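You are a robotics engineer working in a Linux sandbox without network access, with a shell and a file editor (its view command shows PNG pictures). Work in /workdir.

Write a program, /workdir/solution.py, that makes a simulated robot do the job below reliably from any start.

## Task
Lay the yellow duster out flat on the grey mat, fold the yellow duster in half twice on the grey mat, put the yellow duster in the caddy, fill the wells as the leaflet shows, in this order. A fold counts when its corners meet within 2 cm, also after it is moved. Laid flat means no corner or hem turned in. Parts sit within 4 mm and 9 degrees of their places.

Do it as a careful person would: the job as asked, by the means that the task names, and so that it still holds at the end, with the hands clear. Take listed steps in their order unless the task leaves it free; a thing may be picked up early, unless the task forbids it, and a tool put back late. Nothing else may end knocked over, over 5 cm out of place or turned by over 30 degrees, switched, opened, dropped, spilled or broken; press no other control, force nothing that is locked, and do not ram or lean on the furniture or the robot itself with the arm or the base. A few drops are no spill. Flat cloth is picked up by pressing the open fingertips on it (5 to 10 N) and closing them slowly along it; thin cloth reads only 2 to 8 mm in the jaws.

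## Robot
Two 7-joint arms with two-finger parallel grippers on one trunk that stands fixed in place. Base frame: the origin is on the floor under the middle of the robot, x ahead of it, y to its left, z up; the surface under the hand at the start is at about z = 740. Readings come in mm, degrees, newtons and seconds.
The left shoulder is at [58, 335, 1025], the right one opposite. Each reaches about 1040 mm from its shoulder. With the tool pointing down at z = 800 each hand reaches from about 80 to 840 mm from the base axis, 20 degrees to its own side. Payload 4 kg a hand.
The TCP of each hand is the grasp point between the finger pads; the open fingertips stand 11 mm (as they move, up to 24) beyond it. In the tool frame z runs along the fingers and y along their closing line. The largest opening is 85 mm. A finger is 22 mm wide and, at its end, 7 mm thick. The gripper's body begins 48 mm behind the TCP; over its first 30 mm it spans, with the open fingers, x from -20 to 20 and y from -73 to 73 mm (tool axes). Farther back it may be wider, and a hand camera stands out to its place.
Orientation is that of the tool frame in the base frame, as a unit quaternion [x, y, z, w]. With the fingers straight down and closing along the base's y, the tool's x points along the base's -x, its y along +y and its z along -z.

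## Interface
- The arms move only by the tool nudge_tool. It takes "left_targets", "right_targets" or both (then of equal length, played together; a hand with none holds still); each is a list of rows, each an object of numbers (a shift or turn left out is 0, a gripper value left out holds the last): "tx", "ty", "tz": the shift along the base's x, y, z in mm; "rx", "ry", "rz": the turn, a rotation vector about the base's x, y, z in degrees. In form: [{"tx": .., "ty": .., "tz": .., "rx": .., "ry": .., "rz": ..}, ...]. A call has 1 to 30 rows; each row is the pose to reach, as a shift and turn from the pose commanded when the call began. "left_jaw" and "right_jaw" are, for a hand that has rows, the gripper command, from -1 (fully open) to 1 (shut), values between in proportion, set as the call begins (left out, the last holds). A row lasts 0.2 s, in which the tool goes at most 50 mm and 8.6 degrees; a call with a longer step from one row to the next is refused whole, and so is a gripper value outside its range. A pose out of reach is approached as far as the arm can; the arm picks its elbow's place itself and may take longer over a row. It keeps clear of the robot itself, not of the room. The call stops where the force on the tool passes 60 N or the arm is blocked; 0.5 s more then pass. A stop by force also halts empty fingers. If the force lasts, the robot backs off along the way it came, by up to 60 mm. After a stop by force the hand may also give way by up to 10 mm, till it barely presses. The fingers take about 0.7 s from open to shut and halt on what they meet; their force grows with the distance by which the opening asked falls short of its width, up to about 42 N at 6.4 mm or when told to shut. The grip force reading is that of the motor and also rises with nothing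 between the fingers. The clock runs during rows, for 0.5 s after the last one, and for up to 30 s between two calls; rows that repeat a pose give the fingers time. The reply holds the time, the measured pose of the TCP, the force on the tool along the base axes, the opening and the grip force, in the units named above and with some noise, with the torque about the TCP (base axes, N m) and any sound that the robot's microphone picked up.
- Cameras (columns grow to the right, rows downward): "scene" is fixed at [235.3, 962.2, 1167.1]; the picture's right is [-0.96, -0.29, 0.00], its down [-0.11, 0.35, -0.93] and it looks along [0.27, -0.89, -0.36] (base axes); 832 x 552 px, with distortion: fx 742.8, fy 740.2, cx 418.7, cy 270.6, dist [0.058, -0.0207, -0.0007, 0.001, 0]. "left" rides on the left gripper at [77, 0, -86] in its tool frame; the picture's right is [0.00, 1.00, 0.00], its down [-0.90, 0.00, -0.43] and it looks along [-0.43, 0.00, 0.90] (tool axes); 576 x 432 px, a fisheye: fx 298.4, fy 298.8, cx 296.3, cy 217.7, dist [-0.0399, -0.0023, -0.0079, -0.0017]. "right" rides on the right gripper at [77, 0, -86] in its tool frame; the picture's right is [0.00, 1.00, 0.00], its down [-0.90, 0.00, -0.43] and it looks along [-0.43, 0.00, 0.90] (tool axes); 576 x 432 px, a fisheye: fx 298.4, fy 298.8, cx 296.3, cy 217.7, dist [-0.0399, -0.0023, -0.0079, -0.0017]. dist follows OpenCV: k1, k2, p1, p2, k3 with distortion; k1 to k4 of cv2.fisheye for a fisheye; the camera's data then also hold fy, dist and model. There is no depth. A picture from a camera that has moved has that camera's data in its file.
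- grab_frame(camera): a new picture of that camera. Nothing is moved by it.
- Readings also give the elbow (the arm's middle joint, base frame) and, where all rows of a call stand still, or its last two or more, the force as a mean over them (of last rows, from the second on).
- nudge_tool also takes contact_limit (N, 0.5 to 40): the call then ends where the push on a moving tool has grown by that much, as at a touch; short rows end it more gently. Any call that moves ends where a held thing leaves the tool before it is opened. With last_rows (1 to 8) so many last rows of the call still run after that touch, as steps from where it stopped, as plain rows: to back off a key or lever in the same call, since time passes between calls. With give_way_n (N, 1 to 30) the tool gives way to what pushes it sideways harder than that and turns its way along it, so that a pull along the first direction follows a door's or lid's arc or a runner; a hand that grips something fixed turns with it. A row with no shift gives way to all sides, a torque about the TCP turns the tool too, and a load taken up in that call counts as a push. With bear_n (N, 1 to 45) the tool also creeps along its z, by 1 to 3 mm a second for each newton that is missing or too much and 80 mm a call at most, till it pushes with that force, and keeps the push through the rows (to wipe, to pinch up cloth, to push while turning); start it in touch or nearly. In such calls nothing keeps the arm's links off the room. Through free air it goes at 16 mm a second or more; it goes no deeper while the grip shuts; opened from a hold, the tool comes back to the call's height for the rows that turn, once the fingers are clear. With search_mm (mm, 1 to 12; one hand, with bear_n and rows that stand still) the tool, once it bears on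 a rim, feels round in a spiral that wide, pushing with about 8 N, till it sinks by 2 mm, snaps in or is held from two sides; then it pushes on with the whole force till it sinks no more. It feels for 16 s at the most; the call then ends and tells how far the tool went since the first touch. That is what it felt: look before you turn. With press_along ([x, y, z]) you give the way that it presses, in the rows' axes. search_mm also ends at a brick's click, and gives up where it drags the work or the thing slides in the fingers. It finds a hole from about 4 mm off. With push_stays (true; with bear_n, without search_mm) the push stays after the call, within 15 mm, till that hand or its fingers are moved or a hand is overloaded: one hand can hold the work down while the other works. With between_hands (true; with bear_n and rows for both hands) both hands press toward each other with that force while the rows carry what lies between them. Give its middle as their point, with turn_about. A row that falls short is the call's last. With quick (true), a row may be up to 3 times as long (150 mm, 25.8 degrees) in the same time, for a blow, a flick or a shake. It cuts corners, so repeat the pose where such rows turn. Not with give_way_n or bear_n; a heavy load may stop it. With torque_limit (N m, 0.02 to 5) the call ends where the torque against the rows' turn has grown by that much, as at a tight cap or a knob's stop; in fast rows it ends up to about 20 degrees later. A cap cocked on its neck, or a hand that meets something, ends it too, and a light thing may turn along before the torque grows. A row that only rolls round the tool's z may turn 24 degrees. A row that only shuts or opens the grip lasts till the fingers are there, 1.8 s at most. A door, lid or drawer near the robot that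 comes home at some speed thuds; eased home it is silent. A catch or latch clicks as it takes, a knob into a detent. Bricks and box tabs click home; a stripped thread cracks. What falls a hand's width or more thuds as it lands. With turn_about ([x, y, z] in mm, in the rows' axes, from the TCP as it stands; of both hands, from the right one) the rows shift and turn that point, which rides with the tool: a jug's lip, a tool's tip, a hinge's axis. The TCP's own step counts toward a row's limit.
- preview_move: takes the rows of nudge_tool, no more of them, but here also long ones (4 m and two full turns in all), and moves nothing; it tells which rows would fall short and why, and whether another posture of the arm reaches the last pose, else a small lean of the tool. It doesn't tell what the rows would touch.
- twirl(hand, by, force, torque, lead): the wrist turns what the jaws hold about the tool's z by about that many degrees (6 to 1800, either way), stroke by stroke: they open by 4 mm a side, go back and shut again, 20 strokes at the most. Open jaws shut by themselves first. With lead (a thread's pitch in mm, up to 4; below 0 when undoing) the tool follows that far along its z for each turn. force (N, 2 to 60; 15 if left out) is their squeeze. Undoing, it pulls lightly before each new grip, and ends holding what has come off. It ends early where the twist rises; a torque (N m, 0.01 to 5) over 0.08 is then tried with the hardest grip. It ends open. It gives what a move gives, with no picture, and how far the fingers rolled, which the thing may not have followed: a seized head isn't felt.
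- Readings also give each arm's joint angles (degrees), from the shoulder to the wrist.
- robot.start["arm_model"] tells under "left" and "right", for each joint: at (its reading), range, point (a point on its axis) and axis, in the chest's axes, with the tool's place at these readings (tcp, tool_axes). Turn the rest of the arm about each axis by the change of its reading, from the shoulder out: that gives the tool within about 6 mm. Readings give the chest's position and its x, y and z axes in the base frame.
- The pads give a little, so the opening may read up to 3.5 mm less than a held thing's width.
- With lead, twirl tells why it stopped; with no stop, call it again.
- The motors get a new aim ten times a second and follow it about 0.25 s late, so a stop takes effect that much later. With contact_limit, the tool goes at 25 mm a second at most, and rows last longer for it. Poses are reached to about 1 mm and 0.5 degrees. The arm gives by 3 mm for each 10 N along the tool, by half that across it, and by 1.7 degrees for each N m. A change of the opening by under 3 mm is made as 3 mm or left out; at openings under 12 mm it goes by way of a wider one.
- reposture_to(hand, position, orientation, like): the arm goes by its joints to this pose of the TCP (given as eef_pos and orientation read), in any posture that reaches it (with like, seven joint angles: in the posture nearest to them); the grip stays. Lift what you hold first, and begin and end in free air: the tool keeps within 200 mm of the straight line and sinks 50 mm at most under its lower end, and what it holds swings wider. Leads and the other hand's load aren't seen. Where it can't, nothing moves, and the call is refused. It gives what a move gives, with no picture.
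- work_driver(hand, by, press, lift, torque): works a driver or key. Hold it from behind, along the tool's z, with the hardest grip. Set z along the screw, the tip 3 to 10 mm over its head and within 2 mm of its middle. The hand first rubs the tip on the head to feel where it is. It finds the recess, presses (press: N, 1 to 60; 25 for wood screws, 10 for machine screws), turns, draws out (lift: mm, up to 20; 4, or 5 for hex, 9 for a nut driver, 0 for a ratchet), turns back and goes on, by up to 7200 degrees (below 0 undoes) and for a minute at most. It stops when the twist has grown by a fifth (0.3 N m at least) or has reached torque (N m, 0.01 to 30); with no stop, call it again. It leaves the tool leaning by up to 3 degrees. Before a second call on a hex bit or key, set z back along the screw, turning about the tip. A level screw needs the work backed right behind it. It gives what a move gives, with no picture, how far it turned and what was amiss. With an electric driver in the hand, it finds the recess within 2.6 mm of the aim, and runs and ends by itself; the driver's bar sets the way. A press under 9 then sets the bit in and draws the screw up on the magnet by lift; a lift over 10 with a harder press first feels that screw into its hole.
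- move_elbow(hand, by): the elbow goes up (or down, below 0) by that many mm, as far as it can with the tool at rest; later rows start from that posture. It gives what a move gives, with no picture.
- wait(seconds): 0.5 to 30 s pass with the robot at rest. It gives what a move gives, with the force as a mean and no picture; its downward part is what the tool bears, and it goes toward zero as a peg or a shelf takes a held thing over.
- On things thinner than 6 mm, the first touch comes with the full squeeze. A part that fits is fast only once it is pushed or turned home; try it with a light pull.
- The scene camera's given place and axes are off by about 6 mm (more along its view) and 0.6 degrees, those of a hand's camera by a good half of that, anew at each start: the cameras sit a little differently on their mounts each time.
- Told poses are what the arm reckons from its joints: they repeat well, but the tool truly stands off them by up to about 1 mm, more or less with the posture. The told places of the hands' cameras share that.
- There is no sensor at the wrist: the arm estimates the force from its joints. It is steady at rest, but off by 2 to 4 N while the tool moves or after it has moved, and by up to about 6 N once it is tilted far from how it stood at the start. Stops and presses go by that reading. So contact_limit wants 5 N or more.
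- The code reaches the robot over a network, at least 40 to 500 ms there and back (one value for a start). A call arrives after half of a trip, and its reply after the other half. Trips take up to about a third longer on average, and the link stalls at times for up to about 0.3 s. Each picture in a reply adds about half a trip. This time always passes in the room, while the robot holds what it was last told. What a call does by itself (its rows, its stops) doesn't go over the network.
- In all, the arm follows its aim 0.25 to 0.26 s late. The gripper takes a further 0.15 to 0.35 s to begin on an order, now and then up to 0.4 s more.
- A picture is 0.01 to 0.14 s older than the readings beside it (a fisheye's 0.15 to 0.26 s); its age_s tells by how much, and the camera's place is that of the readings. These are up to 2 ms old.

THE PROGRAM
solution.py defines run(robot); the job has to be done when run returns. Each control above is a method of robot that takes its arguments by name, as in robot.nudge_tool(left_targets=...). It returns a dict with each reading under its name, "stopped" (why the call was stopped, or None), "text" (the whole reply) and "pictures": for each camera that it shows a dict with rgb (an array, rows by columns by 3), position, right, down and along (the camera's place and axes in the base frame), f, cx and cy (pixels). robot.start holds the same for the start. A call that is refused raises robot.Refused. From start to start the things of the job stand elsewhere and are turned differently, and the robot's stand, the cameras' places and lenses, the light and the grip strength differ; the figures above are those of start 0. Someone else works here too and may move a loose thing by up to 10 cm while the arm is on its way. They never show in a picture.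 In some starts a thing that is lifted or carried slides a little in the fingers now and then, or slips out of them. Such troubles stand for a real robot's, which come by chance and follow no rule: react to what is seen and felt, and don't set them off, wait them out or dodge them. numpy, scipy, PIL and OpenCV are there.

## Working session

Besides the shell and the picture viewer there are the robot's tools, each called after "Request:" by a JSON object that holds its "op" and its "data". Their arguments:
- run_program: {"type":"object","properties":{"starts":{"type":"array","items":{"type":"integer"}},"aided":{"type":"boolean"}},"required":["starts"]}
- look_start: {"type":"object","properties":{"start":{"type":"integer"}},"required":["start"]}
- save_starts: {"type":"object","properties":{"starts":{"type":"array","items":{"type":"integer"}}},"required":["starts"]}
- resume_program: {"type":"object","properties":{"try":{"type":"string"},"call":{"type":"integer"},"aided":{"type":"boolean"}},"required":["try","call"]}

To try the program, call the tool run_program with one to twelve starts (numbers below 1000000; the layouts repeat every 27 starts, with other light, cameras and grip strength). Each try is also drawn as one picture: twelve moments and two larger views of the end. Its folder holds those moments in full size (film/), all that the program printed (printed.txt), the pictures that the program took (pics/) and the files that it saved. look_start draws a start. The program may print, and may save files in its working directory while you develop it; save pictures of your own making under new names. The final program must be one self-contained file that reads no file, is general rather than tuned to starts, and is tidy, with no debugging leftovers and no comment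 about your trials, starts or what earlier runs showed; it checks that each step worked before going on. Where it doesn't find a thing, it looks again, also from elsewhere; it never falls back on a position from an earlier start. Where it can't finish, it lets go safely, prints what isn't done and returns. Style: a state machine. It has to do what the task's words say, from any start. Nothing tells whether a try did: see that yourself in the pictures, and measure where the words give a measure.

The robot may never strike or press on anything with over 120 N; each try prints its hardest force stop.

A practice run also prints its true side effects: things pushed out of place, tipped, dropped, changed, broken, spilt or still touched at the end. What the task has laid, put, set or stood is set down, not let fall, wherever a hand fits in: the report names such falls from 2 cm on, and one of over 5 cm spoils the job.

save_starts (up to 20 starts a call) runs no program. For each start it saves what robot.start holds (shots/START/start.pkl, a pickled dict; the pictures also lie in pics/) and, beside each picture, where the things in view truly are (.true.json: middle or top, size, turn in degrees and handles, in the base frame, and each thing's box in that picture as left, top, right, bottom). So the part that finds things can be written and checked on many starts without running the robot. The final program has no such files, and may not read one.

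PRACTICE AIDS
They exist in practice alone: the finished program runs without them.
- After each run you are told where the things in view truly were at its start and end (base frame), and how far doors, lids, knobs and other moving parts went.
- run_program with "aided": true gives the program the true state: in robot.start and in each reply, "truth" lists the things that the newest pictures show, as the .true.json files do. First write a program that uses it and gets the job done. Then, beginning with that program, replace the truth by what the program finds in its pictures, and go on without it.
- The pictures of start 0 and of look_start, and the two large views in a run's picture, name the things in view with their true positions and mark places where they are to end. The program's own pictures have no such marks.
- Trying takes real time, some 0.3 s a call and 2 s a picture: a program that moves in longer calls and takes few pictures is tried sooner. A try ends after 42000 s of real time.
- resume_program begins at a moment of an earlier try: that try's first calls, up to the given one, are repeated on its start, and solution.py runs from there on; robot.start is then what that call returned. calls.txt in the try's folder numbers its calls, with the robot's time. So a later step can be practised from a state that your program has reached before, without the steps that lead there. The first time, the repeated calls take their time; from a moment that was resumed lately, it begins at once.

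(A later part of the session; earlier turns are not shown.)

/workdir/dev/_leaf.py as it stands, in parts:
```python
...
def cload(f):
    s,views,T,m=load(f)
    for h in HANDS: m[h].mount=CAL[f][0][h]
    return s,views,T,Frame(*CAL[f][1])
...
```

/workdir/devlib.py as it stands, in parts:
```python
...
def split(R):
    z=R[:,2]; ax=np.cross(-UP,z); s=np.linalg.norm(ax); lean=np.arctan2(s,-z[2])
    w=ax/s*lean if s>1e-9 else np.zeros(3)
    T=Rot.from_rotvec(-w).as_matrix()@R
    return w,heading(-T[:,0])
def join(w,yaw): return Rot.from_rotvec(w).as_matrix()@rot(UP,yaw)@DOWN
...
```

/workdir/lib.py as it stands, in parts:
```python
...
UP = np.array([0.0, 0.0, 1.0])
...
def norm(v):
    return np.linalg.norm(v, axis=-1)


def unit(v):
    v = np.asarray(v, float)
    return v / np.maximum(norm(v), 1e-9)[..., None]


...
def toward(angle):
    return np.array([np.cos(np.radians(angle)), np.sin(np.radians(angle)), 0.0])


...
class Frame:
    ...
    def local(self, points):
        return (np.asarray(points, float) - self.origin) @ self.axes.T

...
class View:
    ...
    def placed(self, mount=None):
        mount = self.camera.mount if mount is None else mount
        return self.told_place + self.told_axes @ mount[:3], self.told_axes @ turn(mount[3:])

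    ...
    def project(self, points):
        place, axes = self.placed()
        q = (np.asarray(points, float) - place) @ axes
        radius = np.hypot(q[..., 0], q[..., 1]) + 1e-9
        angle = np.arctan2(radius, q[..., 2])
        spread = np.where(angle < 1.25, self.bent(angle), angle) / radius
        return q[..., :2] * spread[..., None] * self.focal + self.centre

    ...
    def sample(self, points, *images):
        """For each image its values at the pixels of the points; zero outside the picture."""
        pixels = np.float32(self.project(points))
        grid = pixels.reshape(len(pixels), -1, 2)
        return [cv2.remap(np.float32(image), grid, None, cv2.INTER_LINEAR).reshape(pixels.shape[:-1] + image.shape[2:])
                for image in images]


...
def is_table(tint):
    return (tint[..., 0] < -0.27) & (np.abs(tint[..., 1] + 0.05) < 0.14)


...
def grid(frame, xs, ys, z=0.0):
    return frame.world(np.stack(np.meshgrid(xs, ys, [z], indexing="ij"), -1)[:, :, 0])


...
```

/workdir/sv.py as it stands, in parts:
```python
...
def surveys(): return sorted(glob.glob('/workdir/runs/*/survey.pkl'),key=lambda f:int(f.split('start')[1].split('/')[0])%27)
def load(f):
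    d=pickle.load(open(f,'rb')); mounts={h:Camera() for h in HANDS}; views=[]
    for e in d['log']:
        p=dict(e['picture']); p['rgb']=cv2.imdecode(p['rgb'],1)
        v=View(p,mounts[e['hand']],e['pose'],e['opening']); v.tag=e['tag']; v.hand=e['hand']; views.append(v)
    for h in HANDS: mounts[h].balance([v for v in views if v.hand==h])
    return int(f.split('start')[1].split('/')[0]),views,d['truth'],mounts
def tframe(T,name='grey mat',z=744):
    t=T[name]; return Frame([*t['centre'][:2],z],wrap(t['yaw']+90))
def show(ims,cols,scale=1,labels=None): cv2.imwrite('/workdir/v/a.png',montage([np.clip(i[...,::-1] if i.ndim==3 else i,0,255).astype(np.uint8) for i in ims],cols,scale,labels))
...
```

View /workdir/v/a.png

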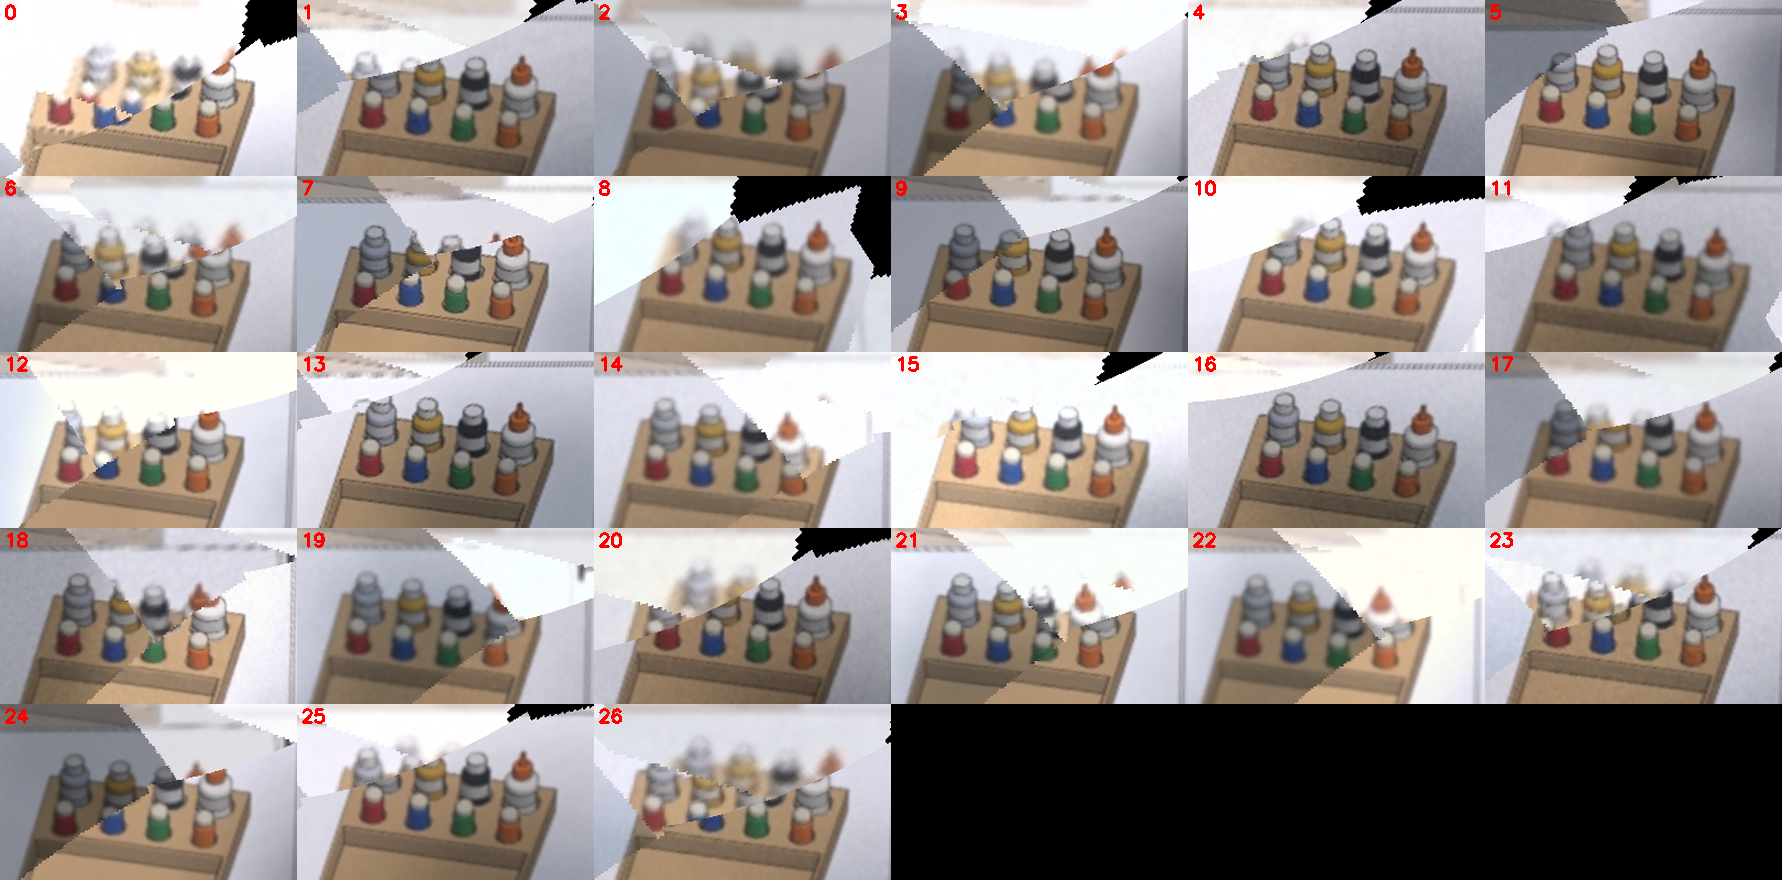

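```bash
cd /workdir; python - <<'E'
from dev._leaf import *
ims=[]
for f in surveys():
    s,views,T,mat=cload(f); C=tframe(T,'caddy',770)
    v=[v for v in views if v.tag=='wells'][0]
    X=np.arange(175,30,-0.25); Y=np.arange(115,-115,-0.25)
    im,=v.sample(grid(C,X,Y),v.rgb); ims.append(im.astype(np.float16))
    if s%27<3: print(C.local(v.placed()[0]))
med=np.median(np.array(ims),0).astype(np.float32)
show([med,ims[3].astype(np.float32),ims[7].astype(np.float32),ims[12].astype(np.float32)],2,1)
E
```

```text
[102.82  46.76 185.88]
[100.08  54.19 198.97]
[101.52  49.92 193.16]
```

View /workdir/v/a.png

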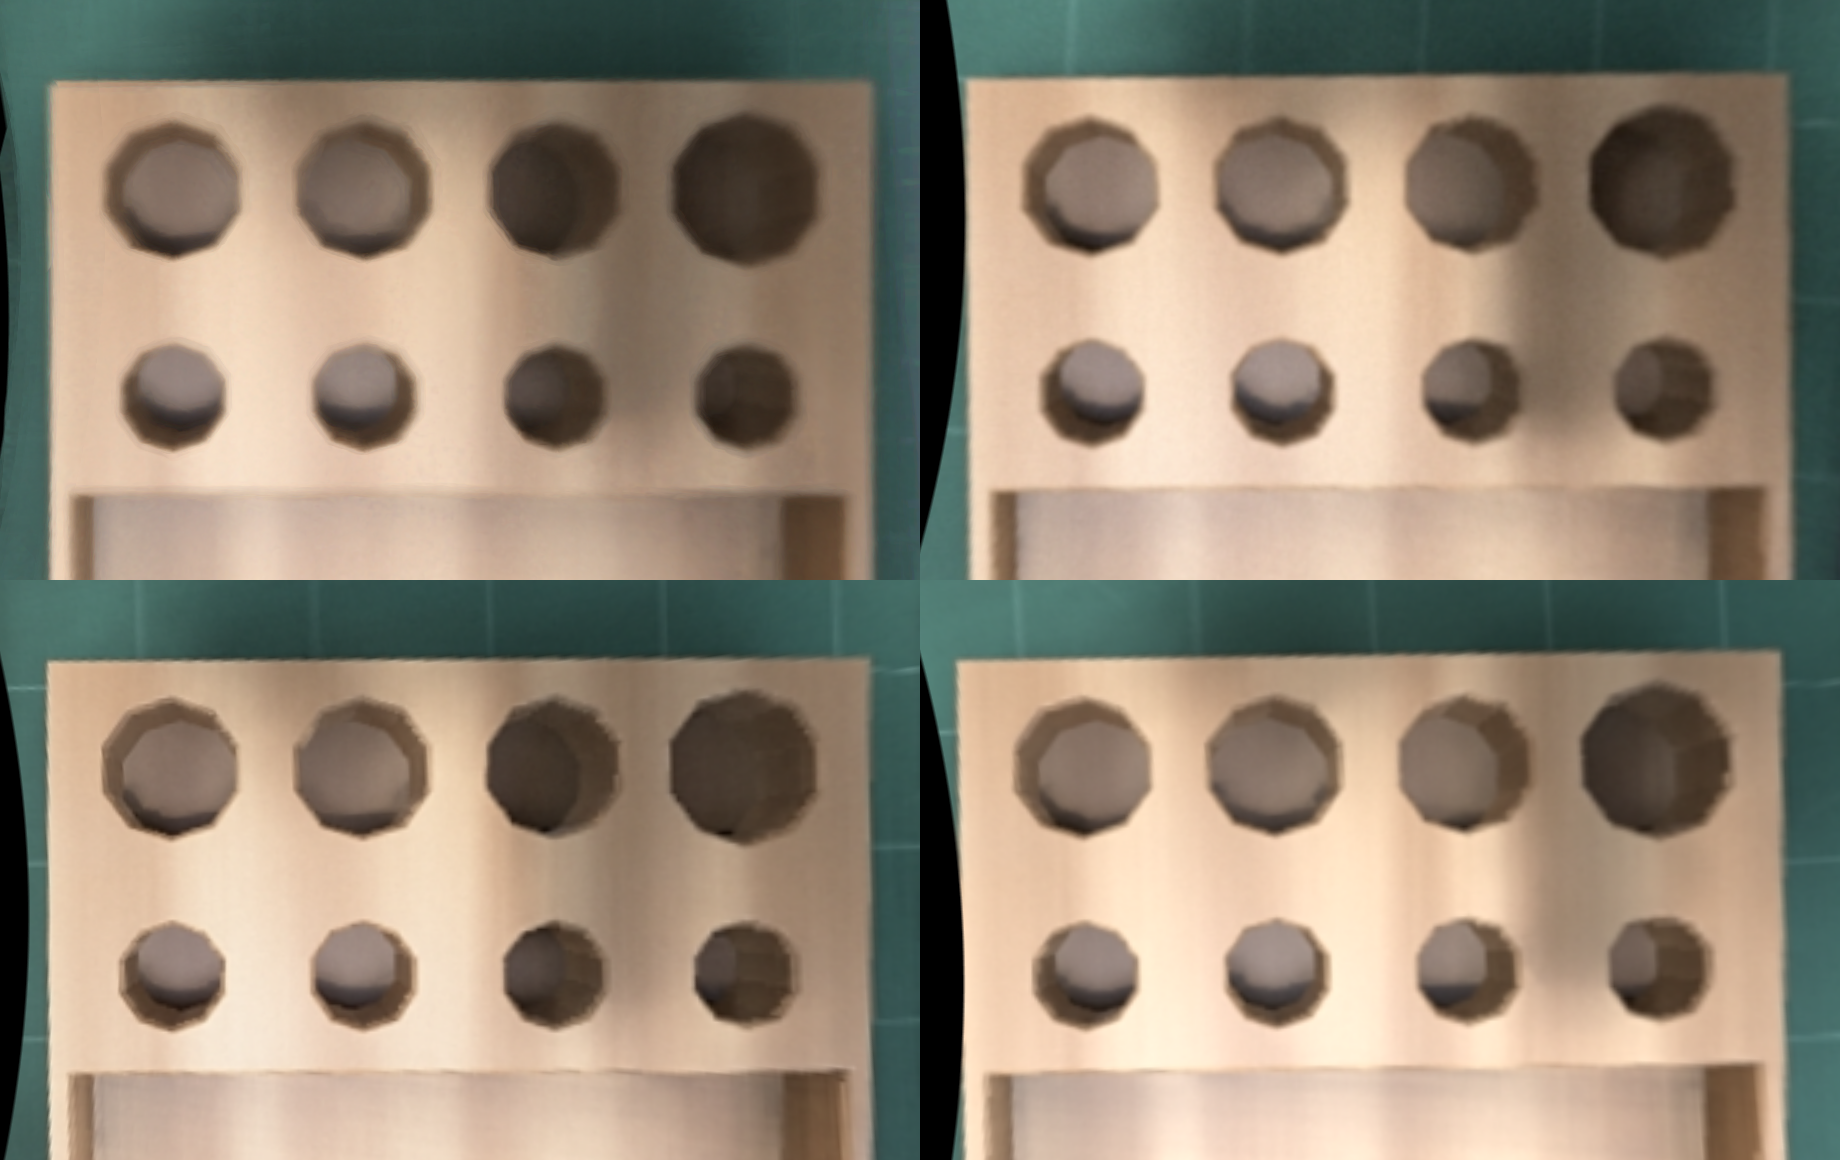

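```bash
cd /workdir; python - <<'E'
from dev._leaf import *
import collections
N=['silver paint bottle','gold paint bottle','black paint bottle','white glue bottle','red paint dauber','blue paint dauber','green paint dauber','orange paint dauber']
cnt=collections.Counter(); D={}
for f in surveys():
    d=pickle.load(open(f,'rb')); T=d['truth']; s=int(f.split('start')[1].split('/')[0]); C=tframe(T,'caddy',740); B=tframe(T,'bottle board',740)
    out=[]
    for n in N:
        if n not in T: out.append(n[:3]+' MISSING'); continue
        t=T[n]
        if t['tilt']>2: out.append('%s %s t%d y%d z%s'%(n[:3],C.local(t['centre']).round().astype(int).tolist(),t['tilt'],t['yaw'],[int(z-740) for z in t['foot_top_z']]))
    P=np.array([T[n]['centre'] for n in N if n in T]); g=norm(P[:,None,:2]-P[None,:,:2])+np.eye(len(P))*999
    print(s%27,'C',C.origin[:2].astype(int).tolist(),'B',C.local(B.origin)[:2].round().astype(int).tolist(),'gap',int(g.min()),' | '.join(out))
E
```

```text
0 C [515, 159] B [12, 202] gap 57 blu [3, 298, 11] t90 y176 z[-2, 23]
1 C [430, 320] B [11, 206] gap 59 sil [-63, 317, 15] t90 y178 z[-6, 35] | red [-64, 125, 26] t55 y-9 z[-1, 53] | gre [-162, 279, 11] t90 y86 z[-4, 26]
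2 C [508, 209] B [30, 213] gap 55 sil [84, 322, 15] t90 y-2 z[-3, 32] | gol [151, 324, 15] t90 y-1 z[-3, 32] | red [209, 263, 11] t90 y-79 z[-3, 25] | ora [-145, 185, 11] t90 y-85 z[-2, 23]
3 C [487, 264] B [4, 206] gap 66 gol [122, 302, 15] t90 y179 z[-3, 32] | bla [184, 165, 15] t90 y93 z[-3, 32] | red [-184, 252, 11] t90 y-89 z[-2, 23] | gre [-174, 164, 11] t90 y90 z[-4, 26] | ora [58, 319, 11] t90 y178 z[-5, 27]
4 C [630, 270] B [0, 200] gap 60 sil [194, 155, 15] t90 y91 z[-6, 35] | red [-96, 116, 30] t35 y103 z[-2, 62] | gre [-178, 174, 11] t90 y-96 z[-5, 26] | ora [64, 117, 30] t36 y22 z[-3, 63]
5 C [548, 316] B [-7, 205] gap 50 sil [-32, 317, 15] t90 y-2 z[-3, 32] | ora [-189, 176, 11] t90 y-84 z[-4, 26]
6 C [516, 169] B [37, 208] gap 48 sil [-153, 237, 15] t90 y-93 z[-4, 34] | red [-145, 150, 11] t90 y-91 z[-5, 26]
7 C [485, 275] B [-8, 195] gap 51 bla [-9, 307, 15] t90 y-178 z[-6, 35] | gre [174, 147, 11] t90 y90 z[-5, 26]
8 C [610, 313] B [24, 210] gap 55 red [-156, 236, 11] t90 y89 z[-4, 26] | blu [-30, 123, 11] t90 y-114 z[-2, 24] | gre [117, 123, 26] t54 y-137 z[-4, 56]
9 C [589, 159] B [9, 217] gap 52 red [-167, 240, 11] t90 y85 z[-2, 23]
10 C [460, 258] B [-2, 213] gap 49 sil [-40, 313, 15] t90 y-3 z[-6, 35] | whi [220, 213, 17] t90 y-94 z[-3, 36]
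11 C [580, 220] B [15, 201] gap 55 sil [-181, 175, 15] t90 y-94 z[-6, 35] | whi [68, 337, 17] t90 y-7 z[-3, 36] | gre [-60, 118, 29] t41 y103 z[-2, 61] | ora [0, 117, 30] t37 y56 z[-3, 63]
12 C [495, 320] B [-38, 206] gap 56 whi [173, 211, 32] t69 y68 z[-7, 70] | gre [-121, 310, 11] t90 y-176 z[-1, 23]
13 C [609, 335] B [-32, 201] gap 70 blu [145, 163, 11] t90 y88 z[-2, 23]
14 C [626, 206] B [4, 214] gap 43 sil [-70, 123, 33] t54 y21 z[-5, 72] | whi [221, 213, 17] t90 y83 z[-3, 36] | red [58, 309, 11] t90 y179 z[-2, 23] | gre [15, 309, 11] t90 y1 z[-2, 23]
15 C [441, 262] B [-15, 208] gap 63 sil [-39, 317, 15] t90 y-2 z[-3, 32] | gol [105, 316, 15] t90 y-5 z[-6, 35] | bla [24, 328, 15] t90 y178 z[-6, 36] | red [166, 147, 11] t90 y89 z[-4, 26] | ora [-145, 318, 11] t90 y-178 z[-3, 25]
16 C [552, 310] B [-26, 210] gap 56 bla [169, 181, 15] t90 y-90 z[-6, 35] | blu [152, 271, 11] t90 y90 z[-4, 26] | ora [-48, 304, 11] t90 y179 z[-2, 23]
17 C [480, 170] B [-3, 217] gap 54 whi [192, 203, 17] t90 y-59 z[-7, 41]
18 C [553, 214] B [-28, 197] gap 50 gre [153, 146, 11] t90 y93 z[-5, 26]
19 C [527, 307] B [-1, 213] gap 45 gol [155, 324, 15] t90 y-18 z[-7, 36] | whi [207, 177, 17] t90 y93 z[-6, 40] | red [9, 126, 11] t90 y64 z[-4, 26] | ora [-185, 191, 11] t90 y-89 z[-4, 26]
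20 C [530, 320] B [-7, 195] gap 46 gre [-39, 115, 32] t30 y12 z[-1, 64]
21 C [567, 212] B [8, 208] gap 57 red [13, 311, 11] t90 y3 z[-1, 23] | ora [-74, 121, 28] t46 y-102 z[-2, 57]
22 C [577, 216] B [17, 203] gap 57 bla [-73, 314, 15] t90 y178 z[-3, 32] | blu [133, 305, 11] t90 y178 z[-4, 26]
23 C [416, 316] B [7, 210] gap 51 blu [-7, 306, 11] t90 y176 z[-4, 26]
24 C [496, 312] B [6, 229] gap 52 whi [-126, 342, 17] t90 y-165 z[-7, 41] | blu [-50, 312, 11] t90 y12 z[-2, 23] | gre [3, 129, 11] t90 y-144 z[-2, 23]
25 C [522, 312] B [2, 212] gap 52 gol [190, 235, 15] t90 y92 z[-6, 35] | red [-69, 306, 11] t90 y-176 z[-4, 26] | gre [-46, 119, 28] t45 y178 z[-3, 60] | ora [112, 318, 11] t90 y-176 z[-4, 26]
26 C [516, 212] B [-13, 226] gap 48 blu [25, 133, 11] t89 y-176 z[-2, 24]
```

```bash
cd /workdir; python - <<'E'
from dev._leaf import *
fs=surveys(); ims=[];lab=[]
for k in (8,11,12,14):
    s,views,T,mat=cload(fs[k])
    for v in views:
        if v.tag in('b1','b2','b3'): ims.append(v.rgb[:330]); lab.append(f'{k} {v.tag}')
show(ims,3,1.1,lab)
E
```

```text
(no output)
```

View /workdir/v/a.png

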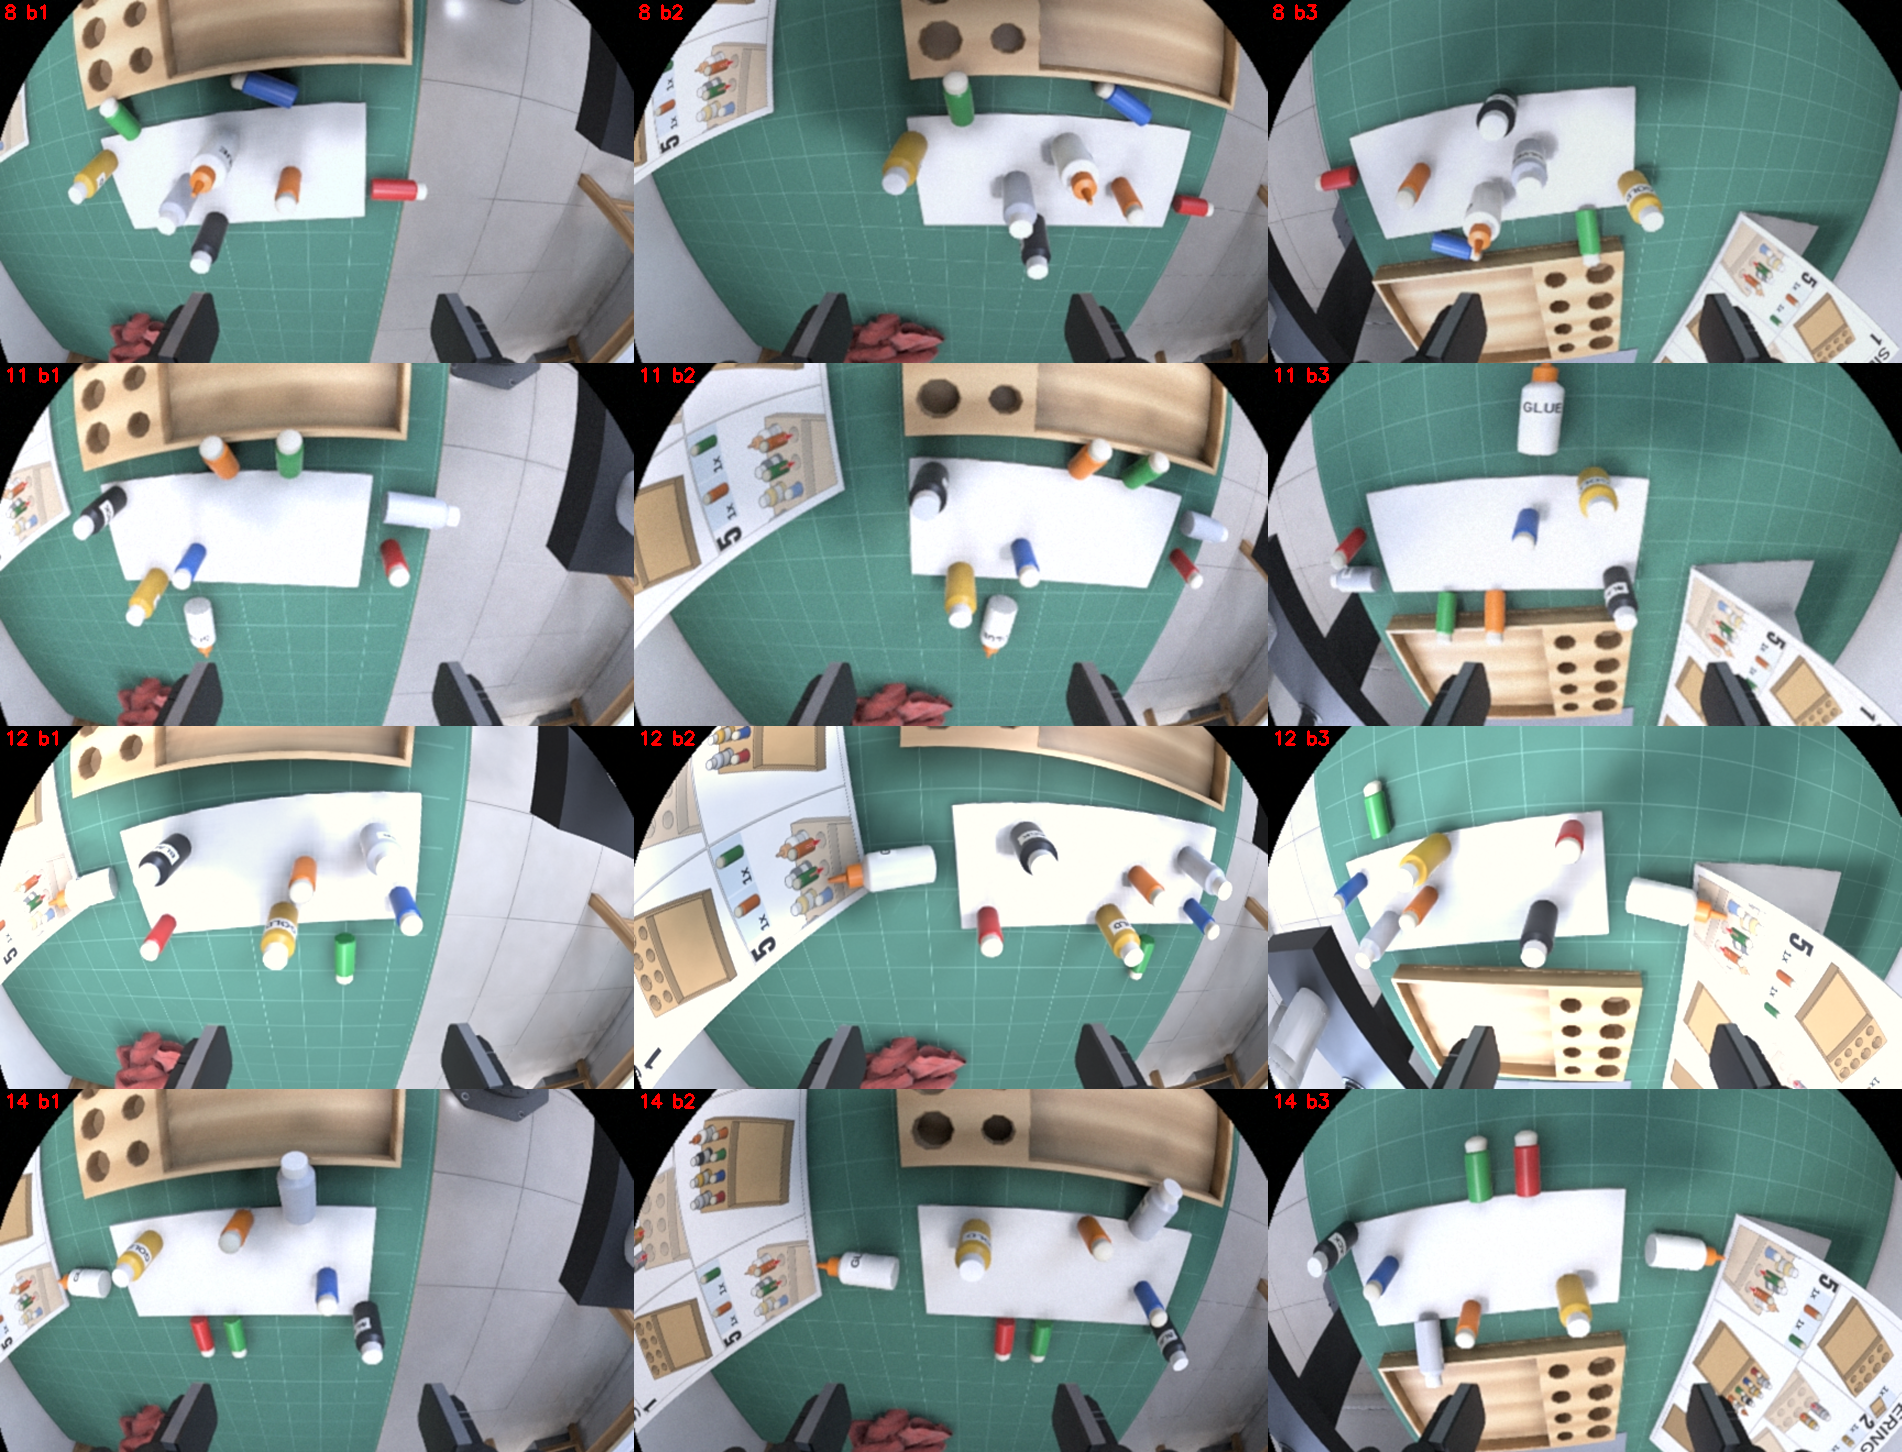

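```bash
cd /workdir; cat > dev/_b.py <<'E'
from dev._leaf import *
N=dict(silver='silver paint bottle',gold='gold paint bottle',black='black paint bottle',glue='white glue bottle',red='red paint dauber',blue='blue paint dauber',green='green paint dauber',orange='orange paint dauber')
E
python - <<'E'
from dev._b import *
import collections
acc=collections.defaultdict(list)
for f in surveys():
    s,views,T,mat=cload(f); B=np.array(T['bottle board']['centre'])
    for k,n in N.items():
        t=T[n]
        if t['tilt']<88: continue
        c=np.array(t['centre']); a=toward(t['yaw']+90); a*=np.sign(a@(c-B))
        best=min([v for v in views if v.tag in('b1','b2','b3','b4')],key=lambda v:abs(unit(v.placed()[0]-c)@a)+norm(v.placed()[0]-c)/1000)
        d=unit(best.placed()[0]-c)
        if abs(d@a)>0.25: continue
        side=unit(np.cross(a,d))
        P=c+a*np.arange(55,-55,-0.25)[:,None,None]+side*np.arange(-25,25,0.25)[None,:,None]
        im,=best.sample(P,best.rgb); acc[k].append(im)
ims=[];lab=[]
for k,v in acc.items():
    ims.append(np.median(v,0)); lab.append(f'{k}{len(v)}')
for k,v in acc.items():
    ims.append(max(v,key=lambda i:np.abs(np.diff(i,axis=1)).max())); lab.append(k)
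show(ims,8,1.1,lab)
E
```

```text
(no output)
```

View /workdir/v/a.png

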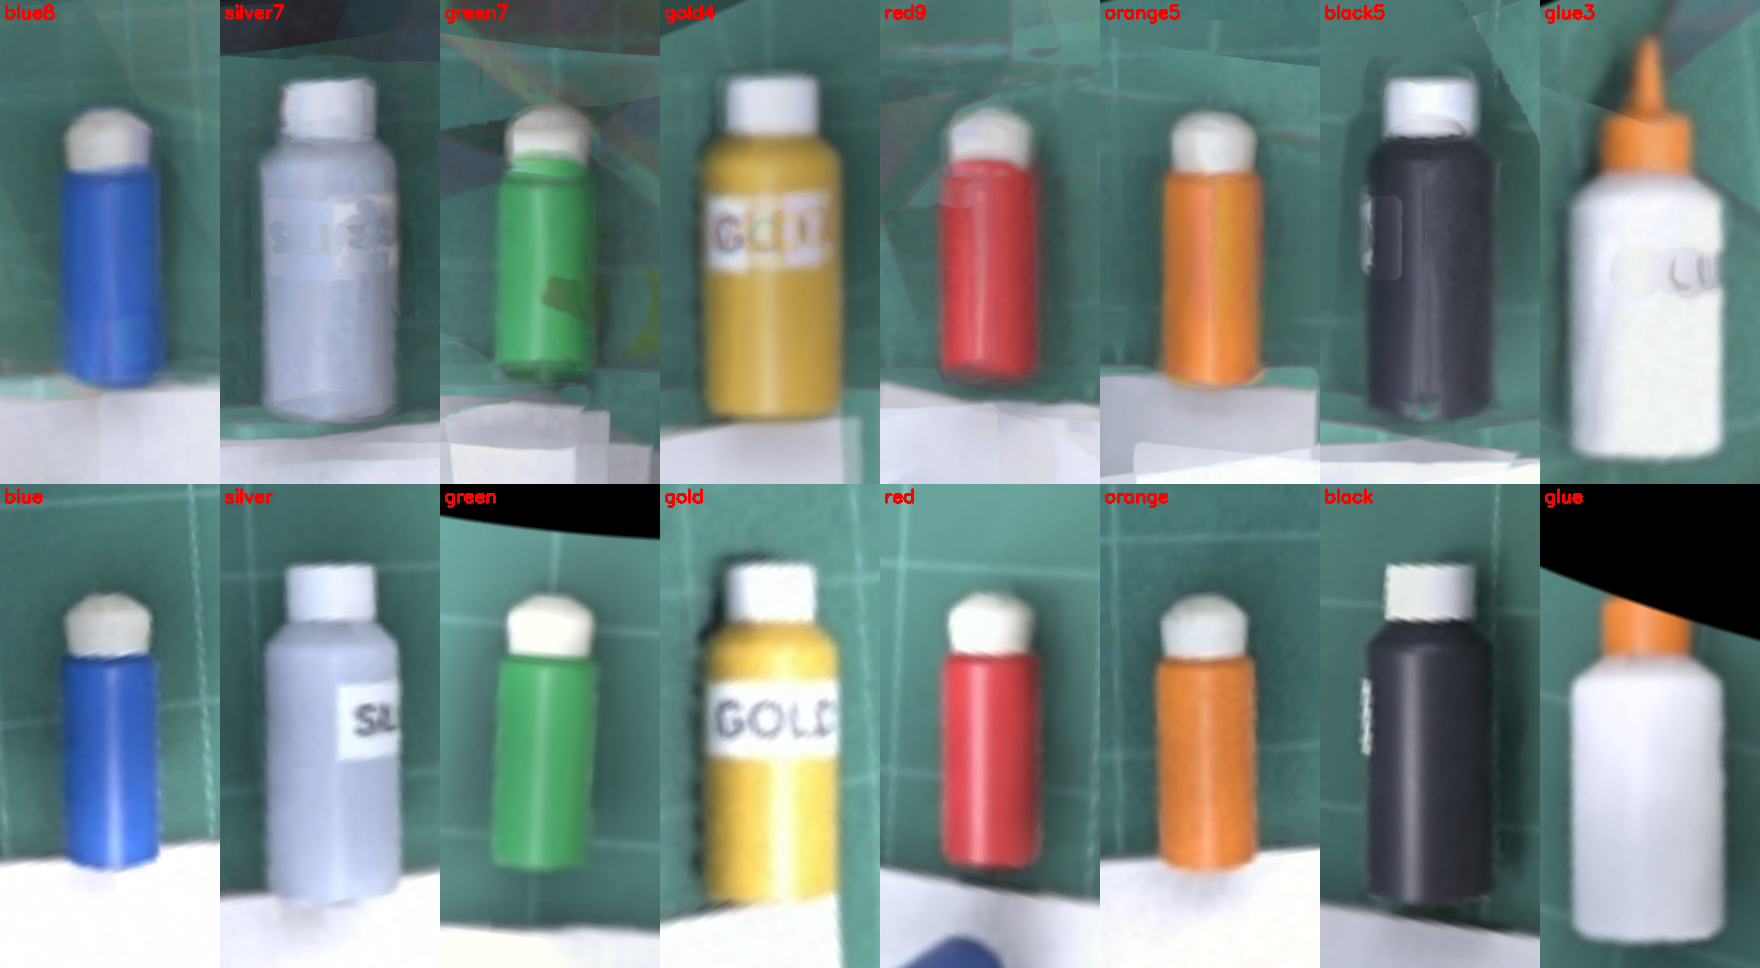

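```bash
cd /workdir; python - <<'E'
from dev._b import *
import collections
acc=collections.defaultdict(list)
for f in surveys():
    s,views,T,mat=cload(f); B=np.array(T['bottle board']['centre']); C=tframe(T,'caddy',770); BF=tframe(T,'bottle board',746)
    for v in views:
        if v.tag not in('b1','b2','b3','b4'): continue
        g=v.rgb[...,1]; tab=np.median(g[is_table(v.tint)&v.clear])
        def add(k,P):
            rgb,tint,clear=v.sample(P,v.rgb,v.tint,v.clear); ok=clear>.99
            if ok.mean()>.9: acc[k].append(np.c_[tint[ok],np.log((rgb[ok].mean(1)+8)/(tab+8)),v.raw.max(2)[np.int32(v.project(P[ok]))[:,1],np.int32(v.project(P[ok]))[:,0]]])
        for k,n in N.items():
            t=T[n]; c=np.array(t['centre'])
            if t['tilt']<2: a=UP
            elif t['tilt']>88: a=toward(t['yaw']+90); a*=np.sign(a@(c-B))
            else: continue
            d=unit(v.placed()[0]-c)
            if abs(d@a)>0.9: continue
            side=unit(np.cross(a,d)); L=t['size'][2]; r=t['size'][0]/2
            add(k,(c+a*(np.linspace(4,26,5)-L/2)[:,None,None]+side*np.linspace(-.7,.7,5)[None,:,None]*r).reshape(-1,3))
            add('cap_'+('glue' if k=='glue' else 'paint' if L==74 else 'dauber'),(c+a*(min(L,74)-2-L/2)+side*np.linspace(-4,4,3)[:,None]))
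        add('board',grid(BF,np.linspace(-130,130,9),np.linspace(-50,50,5)).reshape(-1,3))
        add('wood',grid(C,np.linspace(-130,40,9),np.linspace(20,90,5),-24).reshape(-1,3))
        add('table',grid(BF,np.linspace(-100,130,9),np.linspace(130,180,5),-6).reshape(-1,3))
        add('floor',grid(C,np.linspace(-330,-280,5),np.linspace(150,300,5),-30).reshape(-1,3))
for k,v in sorted(acc.items()):
    v=np.concatenate(v); p=np.percentile(v,[5,25,50,75,95],axis=0)
    print('%-11s'%k,len(v),'R',p[:,0],'B',p[:,1],'L',p[:,2],'sat %.2f'%(v[:,3]>250).mean())
E
```

```text
black       2375 R [-0.12 -0.04 -0.02 -0.    0.01] B [0.02 0.05 0.07 0.09 0.13] L [-0.98 -0.68 -0.53 -0.18  0.37] sat 0.02
blue        2550 R [-0.59 -0.43 -0.3  -0.23 -0.12] B [0.3  0.42 0.48 0.54 0.6 ] L [-0.51 -0.36 -0.23 -0.09  0.17] sat 0.05
board       4860 R [-0.04 -0.02 -0.01  0.    0.11] B [-0.09  0.01  0.04  0.06  0.09] L [-0.21  0.37  0.51  0.6   0.68] sat 0.35
cap_dauber  1092 R [-0.06 -0.01 -0.    0.01  0.06] B [-0.04 -0.01  0.    0.01  0.03] L [0.15 0.43 0.53 0.61 0.7 ] sat 0.35
cap_glue    282 R [0.06 0.32 0.39 0.47 0.53] B [-0.71 -0.56 -0.44 -0.34 -0.05] L [-0.2   0.1   0.22  0.31  0.54] sat 0.35
cap_paint   858 R [-0.04 -0.02 -0.01 -0.    0.04] B [-0.03 -0.01  0.01  0.03  0.08] L [0.39 0.5  0.57 0.67 0.75] sat 0.57
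floor       1791 R [-0.03 -0.    0.    0.01  0.02] B [0.04 0.05 0.06 0.07 0.12] L [-1.37  0.01  0.2   0.3   0.39] sat 0.01
glue        2400 R [-0.04 -0.02 -0.01 -0.    0.01] B [0.   0.02 0.04 0.05 0.08] L [0.07 0.26 0.39 0.48 0.65] sat 0.11
gold        2425 R [-0.01  0.12  0.16  0.18  0.2 ] B [-0.69 -0.58 -0.48 -0.33  0.04] L [-0.24 -0.07  0.04  0.2   0.41] sat 0.04
green       2100 R [-0.73 -0.63 -0.52 -0.44 -0.26] B [-0.45 -0.39 -0.34 -0.28 -0.17] L [-0.73 -0.48 -0.33 -0.17  0.16] sat 0.02
orange      2150 R [0.28 0.4  0.46 0.49 0.52] B [-0.72 -0.54 -0.43 -0.33 -0.19] L [-0.41 -0.23 -0.12  0.02  0.29] sat 0.07
red         2300 R [0.48 0.64 0.76 0.88 1.  ] B [-0.01  0.04  0.05  0.07  0.11] L [-0.64 -0.43 -0.29 -0.12  0.12] sat 0.03
silver      2400 R [-0.06 -0.04 -0.03 -0.01  0.01] B [0.01 0.07 0.09 0.11 0.14] L [-0.13  0.08  0.19  0.33  0.56] sat 0.08
table       2293 R [-0.43 -0.42 -0.41 -0.4  -0.05] B [-0.06 -0.05 -0.05 -0.04  0.  ] L [-0.14 -0.11 -0.09 -0.06  0.26] sat 0.02
wood        1981 R [0.01 0.09 0.12 0.14 0.17] B [-0.22 -0.18 -0.16 -0.11 -0.03] L [-0.36  0.26  0.41  0.48  0.58] sat 0.22
```

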